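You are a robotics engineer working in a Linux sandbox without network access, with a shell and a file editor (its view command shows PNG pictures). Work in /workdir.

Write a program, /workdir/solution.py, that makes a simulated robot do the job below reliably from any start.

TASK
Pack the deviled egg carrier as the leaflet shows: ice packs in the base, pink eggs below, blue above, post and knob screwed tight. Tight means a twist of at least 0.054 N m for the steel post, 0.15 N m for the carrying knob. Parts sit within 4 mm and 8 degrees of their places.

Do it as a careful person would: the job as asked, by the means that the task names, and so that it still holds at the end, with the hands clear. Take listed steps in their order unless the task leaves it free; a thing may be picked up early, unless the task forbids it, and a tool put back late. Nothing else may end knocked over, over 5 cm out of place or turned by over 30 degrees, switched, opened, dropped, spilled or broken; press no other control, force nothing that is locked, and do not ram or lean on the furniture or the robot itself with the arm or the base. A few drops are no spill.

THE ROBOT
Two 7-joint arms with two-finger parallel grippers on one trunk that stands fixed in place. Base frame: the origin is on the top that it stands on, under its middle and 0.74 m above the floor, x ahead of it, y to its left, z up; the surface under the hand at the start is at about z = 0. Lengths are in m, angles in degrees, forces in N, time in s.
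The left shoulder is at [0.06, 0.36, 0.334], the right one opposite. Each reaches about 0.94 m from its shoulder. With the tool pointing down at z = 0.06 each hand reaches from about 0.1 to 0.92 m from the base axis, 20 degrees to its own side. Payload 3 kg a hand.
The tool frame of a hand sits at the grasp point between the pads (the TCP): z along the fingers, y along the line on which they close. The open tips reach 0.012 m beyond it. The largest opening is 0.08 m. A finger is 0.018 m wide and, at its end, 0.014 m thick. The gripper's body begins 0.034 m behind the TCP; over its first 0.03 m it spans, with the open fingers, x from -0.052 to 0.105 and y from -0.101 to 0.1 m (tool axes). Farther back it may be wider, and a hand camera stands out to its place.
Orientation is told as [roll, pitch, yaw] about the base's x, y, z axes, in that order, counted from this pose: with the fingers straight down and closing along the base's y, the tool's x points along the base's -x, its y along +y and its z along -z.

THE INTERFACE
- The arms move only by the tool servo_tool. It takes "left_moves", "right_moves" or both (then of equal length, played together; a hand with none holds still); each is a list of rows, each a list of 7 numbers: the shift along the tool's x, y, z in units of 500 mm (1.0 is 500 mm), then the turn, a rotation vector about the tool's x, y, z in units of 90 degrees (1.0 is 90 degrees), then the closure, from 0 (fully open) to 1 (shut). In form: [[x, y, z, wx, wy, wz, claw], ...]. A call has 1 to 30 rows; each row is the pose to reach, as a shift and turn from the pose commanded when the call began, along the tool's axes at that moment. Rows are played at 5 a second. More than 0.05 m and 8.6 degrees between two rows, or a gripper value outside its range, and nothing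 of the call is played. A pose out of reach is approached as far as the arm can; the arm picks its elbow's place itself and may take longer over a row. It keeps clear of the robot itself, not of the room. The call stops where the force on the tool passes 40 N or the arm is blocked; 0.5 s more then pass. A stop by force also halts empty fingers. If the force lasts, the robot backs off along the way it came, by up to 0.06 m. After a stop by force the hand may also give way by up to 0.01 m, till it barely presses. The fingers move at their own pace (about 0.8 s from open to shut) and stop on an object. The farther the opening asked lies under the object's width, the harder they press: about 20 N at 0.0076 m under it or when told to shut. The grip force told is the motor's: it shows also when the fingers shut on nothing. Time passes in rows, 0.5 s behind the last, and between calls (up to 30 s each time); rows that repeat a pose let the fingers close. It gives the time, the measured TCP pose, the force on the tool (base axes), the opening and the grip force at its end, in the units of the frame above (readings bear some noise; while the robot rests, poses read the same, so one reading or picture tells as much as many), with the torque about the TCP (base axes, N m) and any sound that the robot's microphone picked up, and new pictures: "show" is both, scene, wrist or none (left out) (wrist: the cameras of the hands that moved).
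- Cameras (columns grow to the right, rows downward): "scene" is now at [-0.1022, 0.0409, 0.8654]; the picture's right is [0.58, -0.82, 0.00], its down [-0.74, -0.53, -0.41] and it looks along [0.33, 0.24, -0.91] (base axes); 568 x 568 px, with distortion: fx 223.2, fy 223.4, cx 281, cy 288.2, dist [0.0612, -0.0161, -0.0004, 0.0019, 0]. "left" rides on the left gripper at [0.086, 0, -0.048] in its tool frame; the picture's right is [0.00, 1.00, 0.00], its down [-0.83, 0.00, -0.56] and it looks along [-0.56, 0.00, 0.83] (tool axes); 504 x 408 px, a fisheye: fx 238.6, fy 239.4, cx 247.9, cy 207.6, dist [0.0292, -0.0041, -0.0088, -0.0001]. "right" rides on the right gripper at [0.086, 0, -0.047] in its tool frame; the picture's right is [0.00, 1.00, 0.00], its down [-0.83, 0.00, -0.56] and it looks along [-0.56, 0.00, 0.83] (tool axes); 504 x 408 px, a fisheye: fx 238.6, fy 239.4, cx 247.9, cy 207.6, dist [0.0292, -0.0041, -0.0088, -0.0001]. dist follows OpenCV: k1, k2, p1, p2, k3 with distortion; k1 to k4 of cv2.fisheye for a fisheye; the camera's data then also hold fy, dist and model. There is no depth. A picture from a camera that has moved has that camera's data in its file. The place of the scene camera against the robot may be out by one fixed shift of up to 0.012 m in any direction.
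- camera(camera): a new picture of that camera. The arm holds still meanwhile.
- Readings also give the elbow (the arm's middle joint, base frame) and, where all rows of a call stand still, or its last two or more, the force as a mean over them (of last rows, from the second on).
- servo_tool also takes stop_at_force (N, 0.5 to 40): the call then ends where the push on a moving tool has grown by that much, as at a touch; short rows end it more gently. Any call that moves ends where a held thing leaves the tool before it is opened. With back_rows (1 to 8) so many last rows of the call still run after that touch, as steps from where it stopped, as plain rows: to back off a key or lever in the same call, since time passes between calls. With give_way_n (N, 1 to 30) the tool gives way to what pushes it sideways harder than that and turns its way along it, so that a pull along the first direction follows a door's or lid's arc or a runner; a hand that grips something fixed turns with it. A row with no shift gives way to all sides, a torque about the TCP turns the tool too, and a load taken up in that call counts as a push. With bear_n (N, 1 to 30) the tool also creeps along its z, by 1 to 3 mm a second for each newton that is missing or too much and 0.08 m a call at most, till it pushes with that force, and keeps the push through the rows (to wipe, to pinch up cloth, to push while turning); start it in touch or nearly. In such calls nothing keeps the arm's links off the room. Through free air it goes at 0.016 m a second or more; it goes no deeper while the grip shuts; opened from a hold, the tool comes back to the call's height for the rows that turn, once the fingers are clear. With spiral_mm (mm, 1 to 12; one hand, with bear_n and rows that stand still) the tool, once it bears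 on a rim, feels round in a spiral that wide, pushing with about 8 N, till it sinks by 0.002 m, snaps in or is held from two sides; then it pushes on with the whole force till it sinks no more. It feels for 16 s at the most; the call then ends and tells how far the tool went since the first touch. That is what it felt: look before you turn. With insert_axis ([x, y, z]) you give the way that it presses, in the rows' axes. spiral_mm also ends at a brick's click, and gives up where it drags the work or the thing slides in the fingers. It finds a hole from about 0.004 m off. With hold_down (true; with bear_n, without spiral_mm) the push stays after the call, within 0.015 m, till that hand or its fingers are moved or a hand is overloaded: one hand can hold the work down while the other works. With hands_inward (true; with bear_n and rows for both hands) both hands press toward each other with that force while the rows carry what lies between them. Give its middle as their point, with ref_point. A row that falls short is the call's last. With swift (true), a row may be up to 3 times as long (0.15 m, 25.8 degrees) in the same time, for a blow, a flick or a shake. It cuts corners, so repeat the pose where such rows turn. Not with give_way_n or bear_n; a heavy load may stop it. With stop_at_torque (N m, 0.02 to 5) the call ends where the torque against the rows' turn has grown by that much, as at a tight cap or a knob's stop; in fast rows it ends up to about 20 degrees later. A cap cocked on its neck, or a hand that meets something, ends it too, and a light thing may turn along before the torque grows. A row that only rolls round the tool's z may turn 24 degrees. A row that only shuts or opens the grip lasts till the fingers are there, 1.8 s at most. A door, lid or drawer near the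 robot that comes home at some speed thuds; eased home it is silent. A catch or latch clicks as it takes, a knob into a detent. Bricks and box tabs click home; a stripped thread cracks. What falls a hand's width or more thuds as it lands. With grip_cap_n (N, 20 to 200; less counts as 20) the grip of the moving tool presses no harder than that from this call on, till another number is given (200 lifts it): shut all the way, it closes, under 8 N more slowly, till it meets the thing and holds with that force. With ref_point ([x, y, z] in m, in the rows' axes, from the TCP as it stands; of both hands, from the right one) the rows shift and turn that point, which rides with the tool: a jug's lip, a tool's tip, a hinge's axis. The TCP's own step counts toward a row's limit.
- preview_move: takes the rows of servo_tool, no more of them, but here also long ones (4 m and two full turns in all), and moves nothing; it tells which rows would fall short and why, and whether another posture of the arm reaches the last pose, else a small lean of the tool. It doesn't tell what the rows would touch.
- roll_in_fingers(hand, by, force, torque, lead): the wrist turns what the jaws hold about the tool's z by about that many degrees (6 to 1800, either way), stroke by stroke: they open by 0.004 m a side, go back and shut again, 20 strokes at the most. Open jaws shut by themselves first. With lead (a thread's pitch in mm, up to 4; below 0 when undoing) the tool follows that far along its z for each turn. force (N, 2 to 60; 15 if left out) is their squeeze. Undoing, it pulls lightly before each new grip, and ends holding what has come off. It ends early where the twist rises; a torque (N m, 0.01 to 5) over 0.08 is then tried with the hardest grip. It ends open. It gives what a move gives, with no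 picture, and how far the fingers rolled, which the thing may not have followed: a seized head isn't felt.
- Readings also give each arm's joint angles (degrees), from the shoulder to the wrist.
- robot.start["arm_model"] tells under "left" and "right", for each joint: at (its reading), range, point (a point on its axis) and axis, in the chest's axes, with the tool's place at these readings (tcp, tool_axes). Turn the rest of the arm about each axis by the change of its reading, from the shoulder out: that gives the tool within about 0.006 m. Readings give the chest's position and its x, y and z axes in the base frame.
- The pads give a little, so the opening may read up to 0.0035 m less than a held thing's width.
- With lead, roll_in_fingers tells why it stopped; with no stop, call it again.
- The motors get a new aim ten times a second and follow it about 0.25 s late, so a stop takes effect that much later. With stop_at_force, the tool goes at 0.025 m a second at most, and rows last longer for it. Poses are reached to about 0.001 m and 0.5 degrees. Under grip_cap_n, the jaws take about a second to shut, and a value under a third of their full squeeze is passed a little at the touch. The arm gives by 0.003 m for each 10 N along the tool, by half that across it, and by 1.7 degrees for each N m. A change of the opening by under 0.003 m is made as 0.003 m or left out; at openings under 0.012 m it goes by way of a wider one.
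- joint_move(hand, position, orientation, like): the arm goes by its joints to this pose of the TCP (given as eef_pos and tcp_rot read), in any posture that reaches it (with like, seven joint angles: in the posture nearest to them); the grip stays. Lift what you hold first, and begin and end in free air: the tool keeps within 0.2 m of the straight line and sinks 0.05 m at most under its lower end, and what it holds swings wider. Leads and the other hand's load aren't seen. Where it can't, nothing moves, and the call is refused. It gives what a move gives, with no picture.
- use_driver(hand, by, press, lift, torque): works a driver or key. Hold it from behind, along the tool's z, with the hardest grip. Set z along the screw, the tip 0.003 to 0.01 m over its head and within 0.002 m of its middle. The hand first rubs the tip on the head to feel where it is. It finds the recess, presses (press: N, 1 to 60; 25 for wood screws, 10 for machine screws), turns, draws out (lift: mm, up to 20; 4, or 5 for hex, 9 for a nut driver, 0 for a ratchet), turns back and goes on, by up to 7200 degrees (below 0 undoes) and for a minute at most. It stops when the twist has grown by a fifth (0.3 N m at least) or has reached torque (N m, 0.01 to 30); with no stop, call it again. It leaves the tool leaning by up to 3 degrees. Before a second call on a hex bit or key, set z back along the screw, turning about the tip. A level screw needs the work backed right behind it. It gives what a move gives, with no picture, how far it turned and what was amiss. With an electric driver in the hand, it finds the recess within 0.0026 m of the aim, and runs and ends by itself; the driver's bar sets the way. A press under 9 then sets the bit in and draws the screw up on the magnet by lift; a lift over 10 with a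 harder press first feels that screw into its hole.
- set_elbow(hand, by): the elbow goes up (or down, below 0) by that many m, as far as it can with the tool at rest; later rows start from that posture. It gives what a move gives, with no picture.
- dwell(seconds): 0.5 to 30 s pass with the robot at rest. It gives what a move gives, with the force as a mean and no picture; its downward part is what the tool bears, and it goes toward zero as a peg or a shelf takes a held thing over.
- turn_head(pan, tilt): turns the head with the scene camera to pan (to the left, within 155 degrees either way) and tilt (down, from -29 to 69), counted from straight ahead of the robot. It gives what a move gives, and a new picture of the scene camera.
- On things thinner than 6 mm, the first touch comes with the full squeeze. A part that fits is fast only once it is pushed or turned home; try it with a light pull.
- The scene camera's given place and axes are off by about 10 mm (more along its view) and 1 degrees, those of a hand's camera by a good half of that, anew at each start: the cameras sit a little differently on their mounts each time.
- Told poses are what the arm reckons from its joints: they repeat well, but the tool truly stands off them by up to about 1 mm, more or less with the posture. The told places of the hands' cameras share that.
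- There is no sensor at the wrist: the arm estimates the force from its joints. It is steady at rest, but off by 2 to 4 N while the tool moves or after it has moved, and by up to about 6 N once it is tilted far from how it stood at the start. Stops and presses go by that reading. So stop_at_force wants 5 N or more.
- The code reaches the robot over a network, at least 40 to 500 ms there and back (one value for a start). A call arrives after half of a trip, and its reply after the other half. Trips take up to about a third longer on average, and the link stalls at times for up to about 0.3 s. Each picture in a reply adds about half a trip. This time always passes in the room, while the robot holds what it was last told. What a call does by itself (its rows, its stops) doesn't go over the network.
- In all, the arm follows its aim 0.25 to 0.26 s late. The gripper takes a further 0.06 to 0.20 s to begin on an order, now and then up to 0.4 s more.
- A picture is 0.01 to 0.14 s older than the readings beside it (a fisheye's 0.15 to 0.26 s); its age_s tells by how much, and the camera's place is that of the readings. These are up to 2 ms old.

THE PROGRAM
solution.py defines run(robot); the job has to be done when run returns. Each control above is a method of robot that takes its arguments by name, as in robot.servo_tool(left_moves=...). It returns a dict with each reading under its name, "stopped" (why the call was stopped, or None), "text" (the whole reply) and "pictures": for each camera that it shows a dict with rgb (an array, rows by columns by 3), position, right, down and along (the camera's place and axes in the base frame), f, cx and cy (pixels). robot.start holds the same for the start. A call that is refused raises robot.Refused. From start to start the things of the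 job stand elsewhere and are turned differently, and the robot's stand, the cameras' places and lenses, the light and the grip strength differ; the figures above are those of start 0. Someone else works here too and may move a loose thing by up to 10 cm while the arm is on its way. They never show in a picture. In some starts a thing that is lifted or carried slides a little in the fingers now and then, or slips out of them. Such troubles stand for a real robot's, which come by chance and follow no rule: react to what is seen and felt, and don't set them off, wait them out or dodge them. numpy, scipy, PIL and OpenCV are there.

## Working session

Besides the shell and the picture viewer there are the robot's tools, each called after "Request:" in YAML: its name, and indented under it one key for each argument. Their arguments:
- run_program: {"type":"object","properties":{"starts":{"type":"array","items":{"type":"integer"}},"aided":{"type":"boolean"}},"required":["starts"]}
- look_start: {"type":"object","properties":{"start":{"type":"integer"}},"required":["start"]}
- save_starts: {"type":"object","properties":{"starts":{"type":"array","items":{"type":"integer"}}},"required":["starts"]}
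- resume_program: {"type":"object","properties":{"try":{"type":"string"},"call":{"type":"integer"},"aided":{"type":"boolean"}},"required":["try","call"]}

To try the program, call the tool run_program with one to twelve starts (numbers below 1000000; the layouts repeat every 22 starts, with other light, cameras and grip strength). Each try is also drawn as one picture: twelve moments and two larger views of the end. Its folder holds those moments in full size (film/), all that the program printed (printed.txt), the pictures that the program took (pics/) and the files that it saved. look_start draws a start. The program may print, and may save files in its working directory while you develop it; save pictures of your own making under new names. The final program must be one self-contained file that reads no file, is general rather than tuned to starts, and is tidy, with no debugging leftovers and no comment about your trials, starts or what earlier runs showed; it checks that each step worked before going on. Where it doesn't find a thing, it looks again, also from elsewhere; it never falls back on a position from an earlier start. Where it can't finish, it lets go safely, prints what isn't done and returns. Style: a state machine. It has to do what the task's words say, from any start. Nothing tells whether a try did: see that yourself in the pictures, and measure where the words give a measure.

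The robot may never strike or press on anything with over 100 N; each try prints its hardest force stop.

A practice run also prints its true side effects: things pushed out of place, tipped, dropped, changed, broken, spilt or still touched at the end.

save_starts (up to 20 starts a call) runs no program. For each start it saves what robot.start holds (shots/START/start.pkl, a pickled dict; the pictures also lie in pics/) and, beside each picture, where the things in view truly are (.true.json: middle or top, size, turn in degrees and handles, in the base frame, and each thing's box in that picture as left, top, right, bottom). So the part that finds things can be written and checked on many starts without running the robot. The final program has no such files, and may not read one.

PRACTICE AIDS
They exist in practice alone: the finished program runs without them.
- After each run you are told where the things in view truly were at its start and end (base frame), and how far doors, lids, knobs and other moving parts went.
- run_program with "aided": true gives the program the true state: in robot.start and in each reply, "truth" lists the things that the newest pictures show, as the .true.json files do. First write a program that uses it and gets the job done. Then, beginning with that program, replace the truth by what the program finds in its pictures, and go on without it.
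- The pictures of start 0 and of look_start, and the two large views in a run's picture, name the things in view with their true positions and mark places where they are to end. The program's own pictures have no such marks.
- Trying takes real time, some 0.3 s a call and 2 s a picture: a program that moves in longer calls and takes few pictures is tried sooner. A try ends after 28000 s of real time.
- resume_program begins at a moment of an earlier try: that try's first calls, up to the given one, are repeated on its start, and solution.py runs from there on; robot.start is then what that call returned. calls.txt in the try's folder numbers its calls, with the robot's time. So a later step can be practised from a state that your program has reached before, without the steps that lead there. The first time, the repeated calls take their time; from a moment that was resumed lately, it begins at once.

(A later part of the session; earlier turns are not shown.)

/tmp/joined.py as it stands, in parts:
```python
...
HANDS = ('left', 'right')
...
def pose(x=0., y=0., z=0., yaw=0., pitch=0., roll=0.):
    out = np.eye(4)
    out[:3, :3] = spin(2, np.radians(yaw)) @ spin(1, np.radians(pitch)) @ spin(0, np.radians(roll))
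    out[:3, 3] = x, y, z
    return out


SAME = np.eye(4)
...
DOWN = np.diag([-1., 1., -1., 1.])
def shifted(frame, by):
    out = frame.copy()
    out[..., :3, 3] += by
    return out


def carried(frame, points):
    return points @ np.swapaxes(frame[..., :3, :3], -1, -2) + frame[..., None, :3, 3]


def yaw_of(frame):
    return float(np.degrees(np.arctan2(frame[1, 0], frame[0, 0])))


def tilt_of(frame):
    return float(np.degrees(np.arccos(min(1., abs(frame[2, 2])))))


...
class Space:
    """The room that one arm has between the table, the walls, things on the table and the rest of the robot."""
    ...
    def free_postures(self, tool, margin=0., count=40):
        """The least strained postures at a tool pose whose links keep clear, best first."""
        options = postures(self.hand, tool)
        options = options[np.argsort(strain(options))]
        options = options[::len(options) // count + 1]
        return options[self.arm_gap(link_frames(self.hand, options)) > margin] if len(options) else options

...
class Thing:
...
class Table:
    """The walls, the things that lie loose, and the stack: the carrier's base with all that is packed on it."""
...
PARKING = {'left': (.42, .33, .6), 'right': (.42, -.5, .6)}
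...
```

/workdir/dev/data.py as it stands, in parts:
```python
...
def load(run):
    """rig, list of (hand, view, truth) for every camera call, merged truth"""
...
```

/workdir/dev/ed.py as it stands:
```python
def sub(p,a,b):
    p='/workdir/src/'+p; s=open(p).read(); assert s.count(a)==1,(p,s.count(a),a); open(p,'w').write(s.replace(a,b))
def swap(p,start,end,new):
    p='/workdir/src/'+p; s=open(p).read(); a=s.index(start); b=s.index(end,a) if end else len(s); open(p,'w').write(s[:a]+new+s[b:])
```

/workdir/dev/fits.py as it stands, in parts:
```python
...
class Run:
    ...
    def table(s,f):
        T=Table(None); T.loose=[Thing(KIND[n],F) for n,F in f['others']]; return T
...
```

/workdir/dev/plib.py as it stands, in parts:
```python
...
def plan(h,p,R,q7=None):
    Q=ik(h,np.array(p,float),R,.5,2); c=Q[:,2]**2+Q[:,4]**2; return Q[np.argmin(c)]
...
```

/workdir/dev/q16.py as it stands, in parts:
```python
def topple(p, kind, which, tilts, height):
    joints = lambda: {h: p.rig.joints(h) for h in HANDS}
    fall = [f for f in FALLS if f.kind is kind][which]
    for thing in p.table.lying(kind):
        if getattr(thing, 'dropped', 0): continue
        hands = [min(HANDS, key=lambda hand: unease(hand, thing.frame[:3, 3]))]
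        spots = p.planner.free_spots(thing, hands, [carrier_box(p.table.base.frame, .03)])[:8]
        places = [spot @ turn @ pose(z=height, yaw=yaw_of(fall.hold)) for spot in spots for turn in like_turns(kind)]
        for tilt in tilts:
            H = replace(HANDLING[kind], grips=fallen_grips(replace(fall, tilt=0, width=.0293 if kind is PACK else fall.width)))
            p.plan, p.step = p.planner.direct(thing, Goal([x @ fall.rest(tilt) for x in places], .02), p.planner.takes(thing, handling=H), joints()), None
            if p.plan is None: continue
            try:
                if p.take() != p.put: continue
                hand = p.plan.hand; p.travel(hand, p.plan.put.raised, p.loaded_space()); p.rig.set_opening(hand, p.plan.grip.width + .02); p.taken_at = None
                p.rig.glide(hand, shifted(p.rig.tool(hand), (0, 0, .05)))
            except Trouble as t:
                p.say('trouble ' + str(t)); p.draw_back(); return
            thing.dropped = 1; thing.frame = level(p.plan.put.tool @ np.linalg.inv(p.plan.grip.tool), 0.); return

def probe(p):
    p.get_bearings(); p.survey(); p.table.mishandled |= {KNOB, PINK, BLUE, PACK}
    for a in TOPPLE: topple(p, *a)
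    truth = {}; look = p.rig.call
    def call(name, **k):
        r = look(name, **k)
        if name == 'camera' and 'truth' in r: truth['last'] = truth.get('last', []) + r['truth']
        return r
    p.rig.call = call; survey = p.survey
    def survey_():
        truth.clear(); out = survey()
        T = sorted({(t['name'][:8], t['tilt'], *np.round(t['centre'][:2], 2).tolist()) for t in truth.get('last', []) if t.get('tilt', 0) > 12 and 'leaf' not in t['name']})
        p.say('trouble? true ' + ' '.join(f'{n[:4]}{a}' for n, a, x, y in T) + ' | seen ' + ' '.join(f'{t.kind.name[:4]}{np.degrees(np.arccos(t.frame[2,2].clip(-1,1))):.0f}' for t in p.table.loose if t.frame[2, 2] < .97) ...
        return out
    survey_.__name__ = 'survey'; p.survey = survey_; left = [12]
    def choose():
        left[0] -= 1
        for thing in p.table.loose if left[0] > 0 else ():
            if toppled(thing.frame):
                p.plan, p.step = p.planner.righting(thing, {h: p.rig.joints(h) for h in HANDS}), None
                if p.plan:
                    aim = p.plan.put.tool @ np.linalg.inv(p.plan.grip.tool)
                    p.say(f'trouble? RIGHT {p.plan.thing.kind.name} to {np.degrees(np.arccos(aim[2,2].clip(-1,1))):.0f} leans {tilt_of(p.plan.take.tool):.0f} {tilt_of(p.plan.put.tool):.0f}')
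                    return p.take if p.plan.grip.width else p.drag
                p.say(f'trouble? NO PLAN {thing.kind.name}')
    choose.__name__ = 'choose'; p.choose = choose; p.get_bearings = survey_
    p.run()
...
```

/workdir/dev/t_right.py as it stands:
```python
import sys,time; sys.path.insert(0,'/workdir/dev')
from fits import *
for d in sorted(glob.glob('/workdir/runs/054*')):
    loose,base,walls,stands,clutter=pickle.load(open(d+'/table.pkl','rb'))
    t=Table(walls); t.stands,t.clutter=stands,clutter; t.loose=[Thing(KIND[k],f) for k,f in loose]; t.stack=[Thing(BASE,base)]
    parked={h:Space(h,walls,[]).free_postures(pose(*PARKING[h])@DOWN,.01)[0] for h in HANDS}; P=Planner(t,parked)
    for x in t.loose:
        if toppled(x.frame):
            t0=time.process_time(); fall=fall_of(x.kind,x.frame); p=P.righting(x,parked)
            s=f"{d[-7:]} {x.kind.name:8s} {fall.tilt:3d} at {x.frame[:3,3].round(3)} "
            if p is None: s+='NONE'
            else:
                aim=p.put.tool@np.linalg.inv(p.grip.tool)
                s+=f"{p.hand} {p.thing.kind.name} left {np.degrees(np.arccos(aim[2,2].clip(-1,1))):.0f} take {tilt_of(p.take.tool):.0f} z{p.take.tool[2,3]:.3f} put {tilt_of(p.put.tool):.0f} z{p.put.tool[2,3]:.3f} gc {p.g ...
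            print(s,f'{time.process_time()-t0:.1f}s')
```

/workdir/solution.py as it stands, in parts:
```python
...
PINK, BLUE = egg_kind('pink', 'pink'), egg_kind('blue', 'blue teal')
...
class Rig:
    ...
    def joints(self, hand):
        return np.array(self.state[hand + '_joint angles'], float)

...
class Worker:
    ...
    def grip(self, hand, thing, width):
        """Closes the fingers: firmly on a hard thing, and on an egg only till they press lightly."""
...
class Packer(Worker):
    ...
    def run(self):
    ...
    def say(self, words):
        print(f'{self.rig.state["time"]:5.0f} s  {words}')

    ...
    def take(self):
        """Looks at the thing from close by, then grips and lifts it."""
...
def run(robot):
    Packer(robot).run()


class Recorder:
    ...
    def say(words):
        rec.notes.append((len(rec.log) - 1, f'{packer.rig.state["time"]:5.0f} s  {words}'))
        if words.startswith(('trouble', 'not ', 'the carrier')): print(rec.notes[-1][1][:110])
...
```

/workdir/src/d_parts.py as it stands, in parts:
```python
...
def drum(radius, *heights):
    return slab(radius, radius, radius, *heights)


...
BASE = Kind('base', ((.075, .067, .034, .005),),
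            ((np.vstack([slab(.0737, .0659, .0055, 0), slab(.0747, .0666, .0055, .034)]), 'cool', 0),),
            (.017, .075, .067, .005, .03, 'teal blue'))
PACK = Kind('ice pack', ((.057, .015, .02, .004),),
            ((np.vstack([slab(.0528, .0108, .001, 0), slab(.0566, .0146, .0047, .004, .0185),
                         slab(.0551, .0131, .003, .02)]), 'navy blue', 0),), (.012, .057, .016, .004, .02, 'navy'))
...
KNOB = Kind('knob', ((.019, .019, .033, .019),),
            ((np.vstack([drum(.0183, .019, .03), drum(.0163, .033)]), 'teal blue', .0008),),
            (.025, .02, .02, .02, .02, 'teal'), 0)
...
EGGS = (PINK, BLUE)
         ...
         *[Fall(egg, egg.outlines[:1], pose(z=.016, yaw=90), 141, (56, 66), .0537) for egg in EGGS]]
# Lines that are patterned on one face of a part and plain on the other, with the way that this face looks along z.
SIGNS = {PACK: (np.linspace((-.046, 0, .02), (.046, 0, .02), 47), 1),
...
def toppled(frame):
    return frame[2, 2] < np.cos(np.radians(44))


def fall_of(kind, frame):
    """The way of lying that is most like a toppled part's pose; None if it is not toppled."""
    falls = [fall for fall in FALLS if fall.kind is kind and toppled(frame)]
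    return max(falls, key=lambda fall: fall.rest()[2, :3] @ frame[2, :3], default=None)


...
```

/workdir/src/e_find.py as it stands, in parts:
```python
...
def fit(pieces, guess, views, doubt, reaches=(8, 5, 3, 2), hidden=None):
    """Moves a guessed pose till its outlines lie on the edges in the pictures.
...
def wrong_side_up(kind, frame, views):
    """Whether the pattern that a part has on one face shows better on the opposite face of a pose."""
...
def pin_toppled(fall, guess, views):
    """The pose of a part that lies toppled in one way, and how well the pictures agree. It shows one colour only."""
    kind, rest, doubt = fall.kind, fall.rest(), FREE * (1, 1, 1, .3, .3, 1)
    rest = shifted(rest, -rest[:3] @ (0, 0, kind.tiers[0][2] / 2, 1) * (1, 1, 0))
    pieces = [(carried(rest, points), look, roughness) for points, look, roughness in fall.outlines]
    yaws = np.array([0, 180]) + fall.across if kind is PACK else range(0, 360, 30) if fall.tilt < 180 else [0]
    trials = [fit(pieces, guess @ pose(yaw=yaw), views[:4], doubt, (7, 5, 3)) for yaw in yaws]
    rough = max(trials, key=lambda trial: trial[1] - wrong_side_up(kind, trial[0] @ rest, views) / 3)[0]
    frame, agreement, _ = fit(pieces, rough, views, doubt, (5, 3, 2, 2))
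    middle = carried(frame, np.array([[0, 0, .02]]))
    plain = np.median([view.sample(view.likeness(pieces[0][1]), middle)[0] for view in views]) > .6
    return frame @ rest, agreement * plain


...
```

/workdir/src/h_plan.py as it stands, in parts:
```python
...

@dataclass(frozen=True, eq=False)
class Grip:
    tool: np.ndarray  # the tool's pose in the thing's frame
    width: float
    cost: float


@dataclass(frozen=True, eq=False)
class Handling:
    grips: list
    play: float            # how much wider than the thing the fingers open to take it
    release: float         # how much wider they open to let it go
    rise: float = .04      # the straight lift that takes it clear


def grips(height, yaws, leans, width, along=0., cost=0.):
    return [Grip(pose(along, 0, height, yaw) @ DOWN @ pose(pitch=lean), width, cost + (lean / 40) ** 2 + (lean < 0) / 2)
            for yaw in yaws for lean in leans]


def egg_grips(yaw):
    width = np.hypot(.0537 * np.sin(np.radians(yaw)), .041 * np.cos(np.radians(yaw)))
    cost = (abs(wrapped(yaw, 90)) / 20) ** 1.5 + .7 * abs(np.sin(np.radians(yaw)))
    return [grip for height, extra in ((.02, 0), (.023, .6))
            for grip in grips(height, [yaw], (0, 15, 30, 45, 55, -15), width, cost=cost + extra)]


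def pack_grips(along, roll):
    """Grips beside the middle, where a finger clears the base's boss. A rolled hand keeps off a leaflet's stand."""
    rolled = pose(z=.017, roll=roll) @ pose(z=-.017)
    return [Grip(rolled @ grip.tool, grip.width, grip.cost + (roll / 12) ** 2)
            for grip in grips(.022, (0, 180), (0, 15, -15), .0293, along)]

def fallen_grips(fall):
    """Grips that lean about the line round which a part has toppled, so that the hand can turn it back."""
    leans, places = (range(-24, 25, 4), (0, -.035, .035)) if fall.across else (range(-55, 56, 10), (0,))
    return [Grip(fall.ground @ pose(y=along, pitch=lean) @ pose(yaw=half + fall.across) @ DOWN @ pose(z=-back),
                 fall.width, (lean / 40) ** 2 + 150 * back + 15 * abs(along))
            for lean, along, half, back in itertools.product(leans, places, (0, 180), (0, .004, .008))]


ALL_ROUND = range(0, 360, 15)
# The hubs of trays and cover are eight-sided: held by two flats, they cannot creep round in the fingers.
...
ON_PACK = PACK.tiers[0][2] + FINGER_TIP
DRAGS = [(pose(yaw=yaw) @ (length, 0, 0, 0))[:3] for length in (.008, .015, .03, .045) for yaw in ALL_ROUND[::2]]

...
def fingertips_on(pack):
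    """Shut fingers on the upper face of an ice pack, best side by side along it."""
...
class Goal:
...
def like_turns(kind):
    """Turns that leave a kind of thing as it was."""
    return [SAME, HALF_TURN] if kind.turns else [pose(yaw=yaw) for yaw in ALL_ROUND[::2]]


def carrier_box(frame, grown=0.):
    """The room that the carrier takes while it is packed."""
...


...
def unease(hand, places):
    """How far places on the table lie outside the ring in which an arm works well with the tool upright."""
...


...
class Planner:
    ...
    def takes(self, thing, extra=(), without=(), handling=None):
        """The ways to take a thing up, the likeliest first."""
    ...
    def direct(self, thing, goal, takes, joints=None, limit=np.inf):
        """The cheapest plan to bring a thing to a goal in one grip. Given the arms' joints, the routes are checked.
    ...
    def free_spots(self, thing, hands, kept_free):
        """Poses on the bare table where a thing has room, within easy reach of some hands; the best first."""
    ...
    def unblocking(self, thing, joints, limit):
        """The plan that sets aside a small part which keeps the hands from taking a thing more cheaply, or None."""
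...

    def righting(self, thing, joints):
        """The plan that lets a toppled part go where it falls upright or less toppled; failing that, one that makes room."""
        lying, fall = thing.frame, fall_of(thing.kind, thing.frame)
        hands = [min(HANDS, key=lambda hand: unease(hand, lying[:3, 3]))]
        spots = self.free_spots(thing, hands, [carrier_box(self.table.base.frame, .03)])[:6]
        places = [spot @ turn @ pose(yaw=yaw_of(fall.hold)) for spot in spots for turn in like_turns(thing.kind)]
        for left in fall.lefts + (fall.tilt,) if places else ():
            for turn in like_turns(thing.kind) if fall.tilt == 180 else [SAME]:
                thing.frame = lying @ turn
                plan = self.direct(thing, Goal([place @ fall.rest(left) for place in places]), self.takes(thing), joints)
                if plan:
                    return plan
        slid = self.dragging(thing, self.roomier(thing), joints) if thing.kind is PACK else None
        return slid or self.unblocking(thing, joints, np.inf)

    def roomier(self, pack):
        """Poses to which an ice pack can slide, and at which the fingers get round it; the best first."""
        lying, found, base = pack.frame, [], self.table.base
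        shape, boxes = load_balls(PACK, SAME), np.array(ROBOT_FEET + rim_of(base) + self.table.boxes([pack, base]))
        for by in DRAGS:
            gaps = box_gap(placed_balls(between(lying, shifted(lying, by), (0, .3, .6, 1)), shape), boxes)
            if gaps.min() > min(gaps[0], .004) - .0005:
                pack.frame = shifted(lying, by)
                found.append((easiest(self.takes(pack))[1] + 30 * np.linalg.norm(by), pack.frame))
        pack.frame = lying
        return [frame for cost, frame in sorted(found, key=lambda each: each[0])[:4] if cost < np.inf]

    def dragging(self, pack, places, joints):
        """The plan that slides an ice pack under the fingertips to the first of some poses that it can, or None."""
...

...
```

Request:
run_program:
  starts: [2,5,11,14]
  aided: true

```text
start 2: the program ran to its end; ended at 244 s after 127 calls; force stops 0; side effects: none; picture: runs/055_start2/film.png
truly, at the start (base frame, m): carrier base middle [0.301, 0.44, 0.017], turned -91.0 degrees; ice pack middle [0.419, 0.423, 0.01], turned -95.0 degrees; ice pack middle [0.472, 0.421, 0.01], turned -91.0 degrees; egg tray middle [0.262, 0.26, 0.021], turned -77.0 degrees; pink deviled egg middle [0.162, 0.439, 0.016], turned 90.0 degrees; pink deviled egg middle [0.173, 0.528, 0.016], turned 75.0 degrees; pink deviled egg middle [0.521, 0.769, 0.016], turned 178.0 degrees; pink deviled egg middle [0.468, 0.667, 0.026], turned -164.0 degrees; egg tray middle [0.421, 0.267, 0.021], turned -90.0 degrees; blue deviled egg middle [0.087, 0.586, 0.016], turned -25.0 degrees; blue deviled egg middle [0.244, 0.655, 0.026], turned -43.0 degrees; blue deviled egg middle [0.294, 0.787, 0.016], turned -104.0 degrees; blue deviled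 egg middle [0.392, 0.572, 0.026], turned 45.0 degrees; clear cover middle [0.467, 0.051, 0.054], turned 119.0 degrees; steel post middle [0.245, 0.06, 0.066], turned -76.0 degrees; carrying knob middle [0.118, 0.176, 0.017], turned 164.0 degrees
truly, at the end (base frame, m): carrier base middle [0.301, 0.44, 0.017], turned -91.0 degrees; ice pack middle [0.413, 0.852, 0.01], turned 0.0 degrees; ice pack middle [0.472, 0.421, 0.01], turned -91.0 degrees; egg tray middle [0.262, 0.26, 0.021], turned -77.0 degrees; pink deviled egg middle [0.162, 0.439, 0.016], turned 90.0 degrees; pink deviled egg middle [0.144, 0.724, 0.016], turned 90.0 degrees; pink deviled egg middle [0.521, 0.769, 0.016], turned 178.0 degrees; pink deviled egg middle [0.468, 0.667, 0.026], turned -164.0 degrees; egg tray middle [0.421, 0.267, 0.021], turned -90.0 degrees; blue deviled egg middle [0.087, 0.586, 0.016], turned -25.0 degrees; blue deviled egg middle [0.233, 0.767, 0.016], turned 112.0 degrees; blue deviled egg middle [0.294, 0.787, 0.016], turned -104.0 degrees; blue deviled egg middle [0.392, 0.572, 0.026], turned 45.0 degrees; clear cover middle [0.467, 0.051, 0.054], turned 119.0 degrees; steel post middle [0.245, 0.06, 0.066], turned -76.0 degrees; carrying knob middle [0.118, 0.176, 0.017], turned 164.0 degrees
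  115 s  trouble joint_move was refused: it found no way there; nothing moved
  244 s  trouble? true ice 180 | seen ice 92
  244 s  trouble? NO PLAN ice pack
calls 128 real 361 cpu 61 MB 317

start 5: the program ran to its end; ended at 1294 s after 644 calls; force stops 0; side effects: none; picture: runs/055_start5/film.png
truly, at the start (base frame, m): carrier base middle [0.22, 0.128, 0.017], turned 179.0 degrees; ice pack middle [0.389, 0.133, 0.01], turned 98.0 degrees; ice pack middle [0.476, 0.143, 0.01], turned 81.0 degrees; egg tray middle [0.274, -0.08, 0.021], turned -95.0 degrees; pink deviled egg middle [0.048, 0.215, 0.016], turned -149.0 degrees; pink deviled egg middle [0.385, 0.338, 0.026], turned -17.0 degrees; pink deviled egg middle [0.31, 0.491, 0.016], turned -127.0 degrees; pink deviled egg middle [0.594, 0.365, 0.016], turned -66.0 degrees; egg tray middle [0.432, -0.023, 0.021], turned -82.0 degrees; blue deviled egg middle [0.257, 0.308, 0.026], turned -97.0 degrees; blue deviled egg middle [0.25, 0.395, 0.026], turned 56.0 degrees; blue deviled egg middle [0.479, 0.29, 0.026], turned 19.0 degrees; blue deviled egg middle [0.385, 0.264, 0.026], turned -106.0 degrees; clear cover middle [0.524, -0.279, 0.054], turned 99.0 degrees; steel post middle [0.212, -0.252, 0.066], turned -113.0 degrees; carrying knob middle [0.156, 0.02, 0.017], turned 21.0 degrees
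truly, at the end (base frame, m): carrier base middle [0.22, 0.128, 0.017], turned 179.0 degrees; ice pack middle [0.342, -0.268, 0.01], turned -92.0 degrees; ice pack middle [0.428, 0.149, 0.015], turned 0.0 degrees; egg tray middle [0.274, -0.08, 0.021], turned -95.0 degrees; pink deviled egg middle [0.048, 0.215, 0.016], turned -149.0 degrees; pink deviled egg middle [0.375, 0.563, 0.013], turned -164.0 degrees; pink deviled egg middle [0.31, 0.491, 0.016], turned -127.0 degrees; pink deviled egg middle [0.594, 0.365, 0.016], turned -66.0 degrees; egg tray middle [0.432, -0.023, 0.021], turned -82.0 degrees; blue deviled egg middle [0.257, 0.308, 0.026], turned -97.0 degrees; blue deviled egg middle [0.25, 0.395, 0.026], turned 56.0 degrees; blue deviled egg middle [0.669, 0.516, 0.013], turned 124.0 degrees; blue deviled egg middle [0.385, 0.264, 0.026], turned -106.0 degrees; clear cover middle [0.524, -0.279, 0.054], turned 99.0 degrees; steel post middle [0.212, -0.252, 0.066], turned -113.0 degrees; carrying knob middle [0.156, 0.02, 0.017], turned 21.0 degrees
  264 s  trouble? true blue141 ice 90 ice 180 pink141 | seen ice 176 ice 95 pink140 blue143
  264 s  trouble? RIGHT ice pack to 70 leans 25 85
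  350 s  trouble? true blue141 ice 90 pink141 | seen ice 89 pink139 blue140
  350 s  trouble? RIGHT ice pack to 45 leans 19 25
  438 s  trouble? true blue141 ice 90 pink141 | seen ice 92 pink140 blue143
  438 s  trouble? RIGHT ice pack to 45 leans 18 29
  529 s  trouble? true blue141 ice 90 pink141 | seen ice 96 pink138 blue143
  529 s  trouble? RIGHT ice pack to 45 leans 22 29
  618 s  trouble? true blue141 ice 90 pink141 | seen ice 89 pink139 blue140
  618 s  trouble? RIGHT ice pack to 45 leans 19 25
  711 s  trouble? true blue141 ice 90 pink141 | seen ice 93 pink139 blue143
  711 s  trouble? RIGHT ice pack to 45 leans 23 25
  802 s  trouble? true blue141 ice 90 pink141 | seen ice 95 pink139 blue143
  802 s  trouble? RIGHT ice pack to 45 leans 21 29
  891 s  trouble? true blue141 ice 90 pink141 | seen ice 91 pink139 blue139
  891 s  trouble? RIGHT ice pack to 45 leans 21 25
  934 s  trouble in put: the ice pack does not go down into its place
  995 s  trouble? true blue141 ice 90 pink141 | seen ice 97 pink141 blue143
  995 s  trouble? RIGHT ice pack to 45 leans 23 29
 1036 s  trouble in put: the ice pack does not go down into its place
 1099 s  trouble? true blue141 ice 90 pink141 | seen ice 97 pink139 blue143
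 1099 s  trouble? RIGHT ice pack to 45 leans 23 29
 1135 s  trouble in put: the ice pack does not go down into its place
 1198 s  trouble? true blue141 ice 90 pink141 | seen ice 90 pink140 blue141
 1198 s  trouble? RIGHT ice pack to 45 leans 20 25
 1294 s  trouble? true blue141 ice 90 pink141 | seen ice 89 pink141 blue143
calls 645 real 1748 cpu 266 MB 378

start 11: the program ran to its end; ended at 217 s after 114 calls; force stops 0; side effects: none; picture: runs/055_start11/film.png
truly, at the start (base frame, m): carrier base middle [0.301, 0.431, 0.017], turned -88.0 degrees; ice pack middle [0.416, 0.456, 0.01], turned -80.0 degrees; ice pack middle [0.481, 0.433, 0.01], turned -81.0 degrees; egg tray middle [0.271, 0.251, 0.021], turned -94.0 degrees; pink deviled egg middle [0.453, 0.576, 0.026], turned 100.0 degrees; pink deviled egg middle [0.15, 0.641, 0.016], turned 143.0 degrees; pink deviled egg middle [0.307, 0.738, 0.016], turned 91.0 degrees; pink deviled egg middle [0.428, 0.66, 0.026], turned -167.0 degrees; egg tray middle [0.434, 0.231, 0.021], turned -87.0 degrees; blue deviled egg middle [0.339, 0.661, 0.026], turned 59.0 degrees; blue deviled egg middle [0.172, 0.513, 0.016], turned 21.0 degrees; blue deviled egg middle [0.412, 0.777, 0.016], turned 167.0 degrees; clear cover middle [0.479, 0.033, 0.054], turned 93.0 degrees; steel post middle [0.312, 0.03, 0.066], turned -55.0 degrees; carrying knob middle [0.122, 0.185, 0.017], turned -152.0 degrees; leaflet middle [0.626, 0.475, 0.133], turned -90.0 degrees
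truly, at the end (base frame, m): carrier base middle [0.301, 0.431, 0.017], turned -88.0 degrees; ice pack middle [0.451, 0.377, 0.01], turned -80.0 degrees; ice pack middle [0.481, 0.433, 0.01], turned -81.0 degrees; egg tray middle [0.271, 0.251, 0.021], turned -94.0 degrees; pink deviled egg middle [0.453, 0.576, 0.026], turned 100.0 degrees; pink deviled egg middle [0.058, 0.723, 0.016], turned 88.0 degrees; pink deviled egg middle [0.312, 0.736, 0.016], turned 77.0 degrees; pink deviled egg middle [0.428, 0.66, 0.026], turned -167.0 degrees; egg tray middle [0.434, 0.231, 0.021], turned -87.0 degrees; blue deviled egg middle [0.277, 0.766, 0.016], turned 87.0 degrees; blue deviled egg middle [0.057, 0.603, 0.016], turned -101.0 degrees; blue deviled egg middle [0.172, 0.513, 0.016], turned 21.0 degrees; blue deviled egg middle [0.412, 0.777, 0.016], turned 167.0 degrees; clear cover middle [0.479, 0.033, 0.054], turned 93.0 degrees; steel post middle [0.312, 0.03, 0.066], turned -55.0 degrees; carrying knob middle [0.122, 0.185, 0.017], turned -152.0 degrees
  159 s  trouble the ice pack is not where it was
  173 s  trouble the fingers did not get down to the grip
  217 s  trouble? true  | seen 
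calls 115 real 329 cpu 54 MB 278

start 14: the program ran to its end; ended at 1034 s after 534 calls; force stops 0; side effects: none; picture: runs/055_start14/film.png
truly, at the start (base frame, m): carrier base middle [0.307, 0.429, 0.017], turned -92.0 degrees; ice pack middle [0.412, 0.435, 0.01], turned -94.0 degrees; ice pack middle [0.476, 0.458, 0.01], turned -102.0 degrees; egg tray middle [0.276, 0.249, 0.021], turned -93.0 degrees; pink deviled egg middle [0.2, 0.756, 0.016], turned -4.0 degrees; pink deviled egg middle [0.173, 0.439, 0.016], turned 153.0 degrees; pink deviled egg middle [0.337, 0.808, 0.016], turned 29.0 degrees; pink deviled egg middle [0.453, 0.754, 0.016], turned 111.0 degrees; egg tray middle [0.438, 0.257, 0.021], turned -92.0 degrees; blue deviled egg middle [0.299, 0.588, 0.026], turned 56.0 degrees; blue deviled egg middle [0.087, 0.506, 0.016], turned 34.0 degrees; blue deviled egg middle [0.166, 0.611, 0.016], turned -108.0 degrees; blue deviled egg middle [0.42, 0.562, 0.026], turned -176.0 degrees; clear cover middle [0.424, 0.035, 0.054], turned 123.0 degrees; steel post middle [0.248, 0.125, 0.066], turned -72.0 degrees; carrying knob middle [0.072, 0.173, 0.017], turned -46.0 degrees
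truly, at the end (base frame, m): carrier base middle [0.307, 0.429, 0.017], turned -92.0 degrees; ice pack middle [0.412, 0.435, 0.01], turned -94.0 degrees; ice pack middle [0.604, 0.735, 0.015], turned -88.0 degrees; egg tray middle [0.276, 0.249, 0.021], turned -93.0 degrees; pink deviled egg middle [0.283, 0.777, 0.013], turned 74.0 degrees; pink deviled egg middle [0.173, 0.439, 0.016], turned 153.0 degrees; pink deviled egg middle [0.337, 0.808, 0.016], turned 29.0 degrees; pink deviled egg middle [0.453, 0.754, 0.016], turned 111.0 degrees; egg tray middle [0.438, 0.257, 0.021], turned -92.0 degrees; blue deviled egg middle [0.076, 0.718, 0.016], turned -117.0 degrees; blue deviled egg middle [0.087, 0.506, 0.016], turned 34.0 degrees; blue deviled egg middle [0.166, 0.611, 0.016], turned -108.0 degrees; blue deviled egg middle [0.42, 0.562, 0.026], turned -176.0 degrees; clear cover middle [0.424, 0.035, 0.054], turned 123.0 degrees; steel post middle [0.248, 0.125, 0.066], turned -72.0 degrees; carrying knob middle [0.072, 0.173, 0.017], turned -46.0 degrees
  173 s  trouble the ice pack has slipped out of the fingers
  238 s  trouble? true ice 90 pink141 | seen ice 89 pink139
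  238 s  trouble? RIGHT ice pack to 90 leans 1 0
  264 s  trouble? RIGHT ice pack to 90 leans 1 0
  318 s  trouble? true ice 90 pink141 | seen ice 93 pink143
  318 s  trouble? RIGHT ice pack to 45 leans 23 25
  358 s  trouble in put: the ice pack does not go down into its place
  408 s  trouble? true ice 90 pink141 | seen ice 88 pink142
  408 s  trouble? RIGHT ice pack to 50 leans 14 24
  445 s  trouble? RIGHT ice pack to 50 leans 15 24
  463 s  trouble in put: the ice pack does not go down into its place
  517 s  trouble? true ice 90 pink141 | seen ice 89 pink141
  517 s  trouble? RIGHT ice pack to 50 leans 15 24
  600 s  trouble? true ice 90 pink141 | seen ice 86 pink141
  600 s  trouble? RIGHT ice pack to 45 leans 12 29
  679 s  trouble? true ice 90 pink141 | seen ice 86 pink142
  679 s  trouble? RIGHT ice pack to 90 leans 4 0
  771 s  trouble? true ice 90 pink141 | seen ice 96 pink140
  771 s  trouble? RIGHT ice pack to 45 leans 26 25
  813 s  trouble in put: the ice pack does not go down into its place
  862 s  trouble? true ice 90 pink141 | seen ice 93 pink142
  862 s  trouble? RIGHT ice pack to 50 leans 15 28
  942 s  trouble? true ice 90 pink141 | seen ice 90 pink142
  942 s  trouble? RIGHT ice pack to 45 leans 16 29
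 1034 s  trouble? true ice 90 pink141 | seen ice 89 pink140
calls 535 real 1494 cpu 278 MB 433
```

```bash
cd /workdir && cat > /tmp/e3.py <<'EOF'
import sys; sys.path.insert(0,'/workdir/dev')
from ed import *
swap('d_parts.py','@dataclass(frozen=True, eq=False)\nclass Fall','# Lines that are patterned','''@dataclass(frozen=True, eq=False)
class Fall:
    """A way in which a dropped part comes to lie, and how it is got up again."""
    kind: Kind
    outlines: tuple   # how it looks then
    hold: np.ndarray  # the pose in it at which it is gripped
    lie: np.ndarray   # how that pose is turned against the table
    lefts: tuple      # pitches of the hold, the best first, from which it falls upright or less toppled when let go
    width: float      # its width in the grip

    @property
    def ground(self):
        """The pose in the part that is level, at its hold, while it lies so."""
        return self.hold @ self.lie.T

    def rest(self, pitch=None):
        """The part's pose as it touches the table with its hold over the origin."""
        frame = (self.lie if pitch is None else pose(pitch=pitch)) @ np.linalg.inv(self.hold)
        points = np.vstack([piece[0] for piece in self.kind.outlines + self.outlines])
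        return shifted(frame, (0, 0, -carried(frame, points)[:, 2].min()))


WHOLE_KNOB = KNOB.outlines + ((drum(.0115, 0, .019), 'teal blue', 0),)
FALLS = [Fall(KNOB, WHOLE_KNOB, pose(z=.025), pose(pitch=65), (0,), .0367),
         Fall(KNOB, WHOLE_KNOB, pose(z=.025), pose(pitch=90), (0, 10), .0367),
         Fall(KNOB, WHOLE_KNOB, pose(z=.025), pose(pitch=180), (95, 110), .0367),
         Fall(PACK, PACK.outlines, pose(-.035, z=.01), pose(roll=90), (60, 70), .0195),
         Fall(PACK, PACK.outlines, pose(-.035, z=.01), pose(roll=-90), (60, 70), .0195),
         Fall(PACK, PACK.outlines, pose(-.035, z=.01), pose(pitch=180), (60, 70), .0293),
         *[Fall(egg, egg.outlines[:1], pose(z=.016, yaw=90), pose(pitch=141), (56, 66), .0537) for egg in EGGS]]
''')
sub('e_find.py','''    yaws = np.array([0, 180]) + fall.across if kind is PACK else range(0, 360, 30) if fall.tilt < 180 else [0]
    trials = [fit(pieces, guess @ pose(yaw=yaw), views[:4], doubt, (7, 5, 3)) for yaw in yaws]
    rough = max(trials, key=lambda trial: trial[1] - wrong_side_up(kind, trial[0] @ rest, views) / 3)[0]
''','''    yaws = [0] if kind is PACK or tilt_of(rest) < 1 else range(0, 360, 30)
    trials = [fit(pieces, guess @ pose(yaw=yaw), views[:4], doubt, (7, 5, 3)) for yaw in yaws]
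    rough = max(trials, key=lambda trial: trial[1] - wrong_side_up(kind, trial[0] @ rest, views) / 3)[0]
''')
swap('h_plan.py','def fallen_grips(fall):','ALL_ROUND = range','''def fallen_grips(fall):
    """Grips on a toppled part that lean to either side, so that the hand has room to turn it."""
    return [Grip(fall.ground @ pose(pitch=lean) @ pose(yaw=half) @ DOWN @ pose(z=-back), fall.width,
                 (lean / 40) ** 2 + 150 * back)
            for lean, half, back in itertools.product(range(-55, 56, 10), (0, 180), (0, .004, .008))]


''')
swap('h_plan.py','    def righting(self, thing, joints):','    def roomier(','''    def righting(self, thing, joints):
        """The plan that lets a toppled part go where it falls upright or less toppled, or else that gets it room."""
        kind, lying = thing.kind, thing.frame
        hands = [min(HANDS, key=lambda hand: unease(hand, lying[:3, 3]))]
        spots = self.free_spots(thing, hands, [carrier_box(self.table.base.frame, .03)])[:6]
        turns = like_turns(kind) if kind is PACK or tilt_of(lying) < 20 else [SAME]
        for left, turn in itertools.product((*fall_of(kind, lying).lefts, None), turns) if spots else ():
            thing.frame = lying @ turn
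            fall = fall_of(kind, thing.frame)
            rest = pose(yaw=yaw_of(fall.hold)) @ fall.rest(left)
            goal = Goal([spot @ way @ rest for spot in spots for way in like_turns(kind)])
            if plan := self.direct(thing, goal, self.takes(thing), joints):
                return plan
        slid = self.dragging(thing, self.roomier(thing), joints) if kind is PACK else None
        return slid or self.unblocking(thing, joints, np.inf)

''')
EOF
python3 /tmp/e3.py && ./build.sh && sed -i 's/{fall.tilt:3d}/{np.degrees(np.arccos(fall.lie[2,2])):.0f}/' dev/t_right.py && python3 dev/t_right.py
python3 - <<'EOF'
import sys; sys.path.insert(0,'/workdir/dev')
from fits import *
loose,base,walls,stands,clutter=pickle.load(open('/workdir/runs/054_start1/table.pkl','rb'))
t=Table(walls); t.stands,t.clutter=stands,clutter; t.loose=[Thing(KIND[k],f) for k,f in loose]; t.stack=[Thing(BASE,base)]
parked={h:Space(h,walls,[]).free_postures(pose(*PARKING[h])@DOWN,.01)[0] for h in HANDS}; P=Planner(t,parked)
x=[x for x in t.lying(PACK) if toppled(x.frame)][0]; print((np.linalg.inv(base)@x.frame).round(3)); print(len(P.roomier(x)),len(P.takes(x,handling=fingertips_on(x))))
EOF
```

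```text
2546 solution.py
_start0 ice pack 90 at [0.397 0.408 0.017] NONE 1.1s
_start0 pink egg 141 at [0.356 0.443 0.033] NONE 0.2s
_start1 ice pack 180 at [0.257 0.151 0.03 ] NONE 0.6s
_start1 knob     180 at [ 0.31  -0.02   0.037] right knob left 95 take 28 z0.019 put 60 z0.023 gc 1.6 cost 5.3 to [ 0.3  -0.16] 0.8s
start10 blue egg 141 at [0.242 0.654 0.035] left pink egg left 0 take 0 z0.029 put 0 z0.020 gc 1.3 cost 1.7 to [0.1  0.81] 3.1s
start15 ice pack 90 at [0.347 0.53  0.028] left ice pack left 60 take 5 z0.030 put 86 z0.082 gc 0.0 cost 3.4 to [0.12 0.79] 0.8s
start15 knob     90 at [0.114 0.099 0.018] NONE 0.1s
start16 ice pack 90 at [0.415 0.486 0.015] left ice pack left 60 take 15 z0.015 put 77 z0.082 gc 0.1 cost 4.8 to [0.55 0.76] 0.7s
_start4 ice pack 180 at [0.348 0.439 0.044] left ice pack left 70 take 17 z0.048 put 85 z0.089 gc 1.6 cost 7.2 to [0.51 0.75] 0.6s
_start4 knob     65 at [0.317 0.219 0.012] NONE 0.2s
_start6 ice pack 90 at [0.357 0.566 0.048] left ice pack left 60 take 21 z0.052 put 69 z0.082 gc 0.4 cost 1.6 to [0.11 0.73] 0.8s
_start6 knob     65 at [0.315 0.241 0.008] left knob left 0 take 3 z0.023 put 60 z0.027 gc 0.6 cost 4.9 to [0.32 0.23] 1.5s
_start9 knob     180 at [ 0.469 -0.201  0.034] left knob left 110 take 46 z0.015 put 25 z0.026 gc 2.5 cost 5.1 to [ 0.4  -0.19] 1.5s
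_start9 blue egg 141 at [0.311 0.268 0.035] right blue egg left 141 take 6 z0.031 put 5 z0.023 gc 1.2 cost 1.7 to [0.46 0.06] 0.9s
[[ 0.996 -0.094  0.008 -0.002]
 [-0.094 -0.994  0.062 -0.03 ]
 [ 0.002 -0.062 -0.998  0.03 ]
 [ 0.     0.     0.     1.   ]]
0 72
```

```bash
cd /workdir && python3 - <<'EOF'
import sys; sys.path.insert(0,'/workdir/dev')
from ed import *
sub('h_plan.py','for length in (.008, .015, .03, .045)','for length in (.006, .015, .03, .045)')
EOF
./build.sh; python3 dev/t_right.py | grep pack
python3 - <<'EOF'
s=open('/workdir/dev/q16.py').read()
s=s.replace("replace(fall, tilt=0, width=.0293 if kind is PACK else fall.width)","replace(fall, lie=SAME, width=.0293 if kind is PACK else fall.width)")
s=s.replace("Goal([x @ fall.rest(tilt) for x in places], .02)","Goal([x @ (fall.rest(tilt) if tilt > 0 else pose(z=.012, roll=-tilt)) for x in places], .02)")
a=s.index("    survey_.__name__"); 
s=s[:a]+'''    def survey2():
        if state['fresh']: return choose
        state['rounds'] += 1; state['fresh'] = True
        return survey_()
    def choose():
        for thing in p.table.loose if state['rounds'] < 4 else ():
            if toppled(thing.frame) and getattr(thing, 'tried', 0) < 2 and state.get(thing.kind, 0) < 4:
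                thing.tried = getattr(thing, 'tried', 0) + 1; state[thing.kind] = state.get(thing.kind, 0) + 1
                p.plan, p.step = p.planner.righting(thing, {h: p.rig.joints(h) for h in HANDS}), None
                if p.plan:
                    aim = p.plan.put.tool @ np.linalg.inv(p.plan.grip.tool); state['acted'] = True
                    p.say(f'trouble? RIGHT {p.plan.thing.kind.name} to {np.degrees(np.arccos(aim[2,2].clip(-1,1))):.0f} leans {tilt_of(p.plan.take.tool):.0f} {tilt_of(p.plan.put.tool):.0f}')
                    return p.take if p.plan.grip.width else p.drag
                p.say(f'trouble? NO PLAN {thing.kind.name}'); thing.tried = 2
        if state.pop('acted', 0): state['fresh'] = False; return survey2
    put = p.put
    def put_():
        out = put(); p.plan.thing.tried = 2; return out
    state = dict(fresh=False, rounds=0); put_.__name__ = 'put'; p.put = put_
    survey2.__name__ = 'survey'; p.survey = survey2; choose.__name__ = 'choose'; p.choose = choose; p.get_bearings = survey2
    p.run()
TOPPLE = [(KNOB, 0, (85, 70, 55, 40), .04), (PINK, 0, (100, 85), .04), (BLUE, 0, (100, 85), .05), (PACK, 0, (-48, -40), .05)]
'''
open('/workdir/dev/q16.py','w').write(s)
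EOF
cat dev/q16.py >> solution.py
```

```text
2546 solution.py
_start0 ice pack 90 at [0.397 0.408 0.017] NONE 1.1s
_start1 ice pack 180 at [0.257 0.151 0.03 ] NONE 0.6s
start15 ice pack 90 at [0.347 0.53  0.028] left ice pack left 60 take 5 z0.030 put 86 z0.082 gc 0.0 cost 3.4 to [0.12 0.79] 0.8s
start16 ice pack 90 at [0.415 0.486 0.015] left ice pack left 60 take 15 z0.015 put 77 z0.082 gc 0.1 cost 4.8 to [0.55 0.76] 0.7s
_start4 ice pack 180 at [0.348 0.439 0.044] left ice pack left 70 take 17 z0.048 put 85 z0.089 gc 1.6 cost 7.2 to [0.51 0.75] 0.6s
_start6 ice pack 90 at [0.357 0.566 0.048] left ice pack left 60 take 21 z0.052 put 69 z0.082 gc 0.4 cost 1.6 to [0.11 0.73] 0.8s
```

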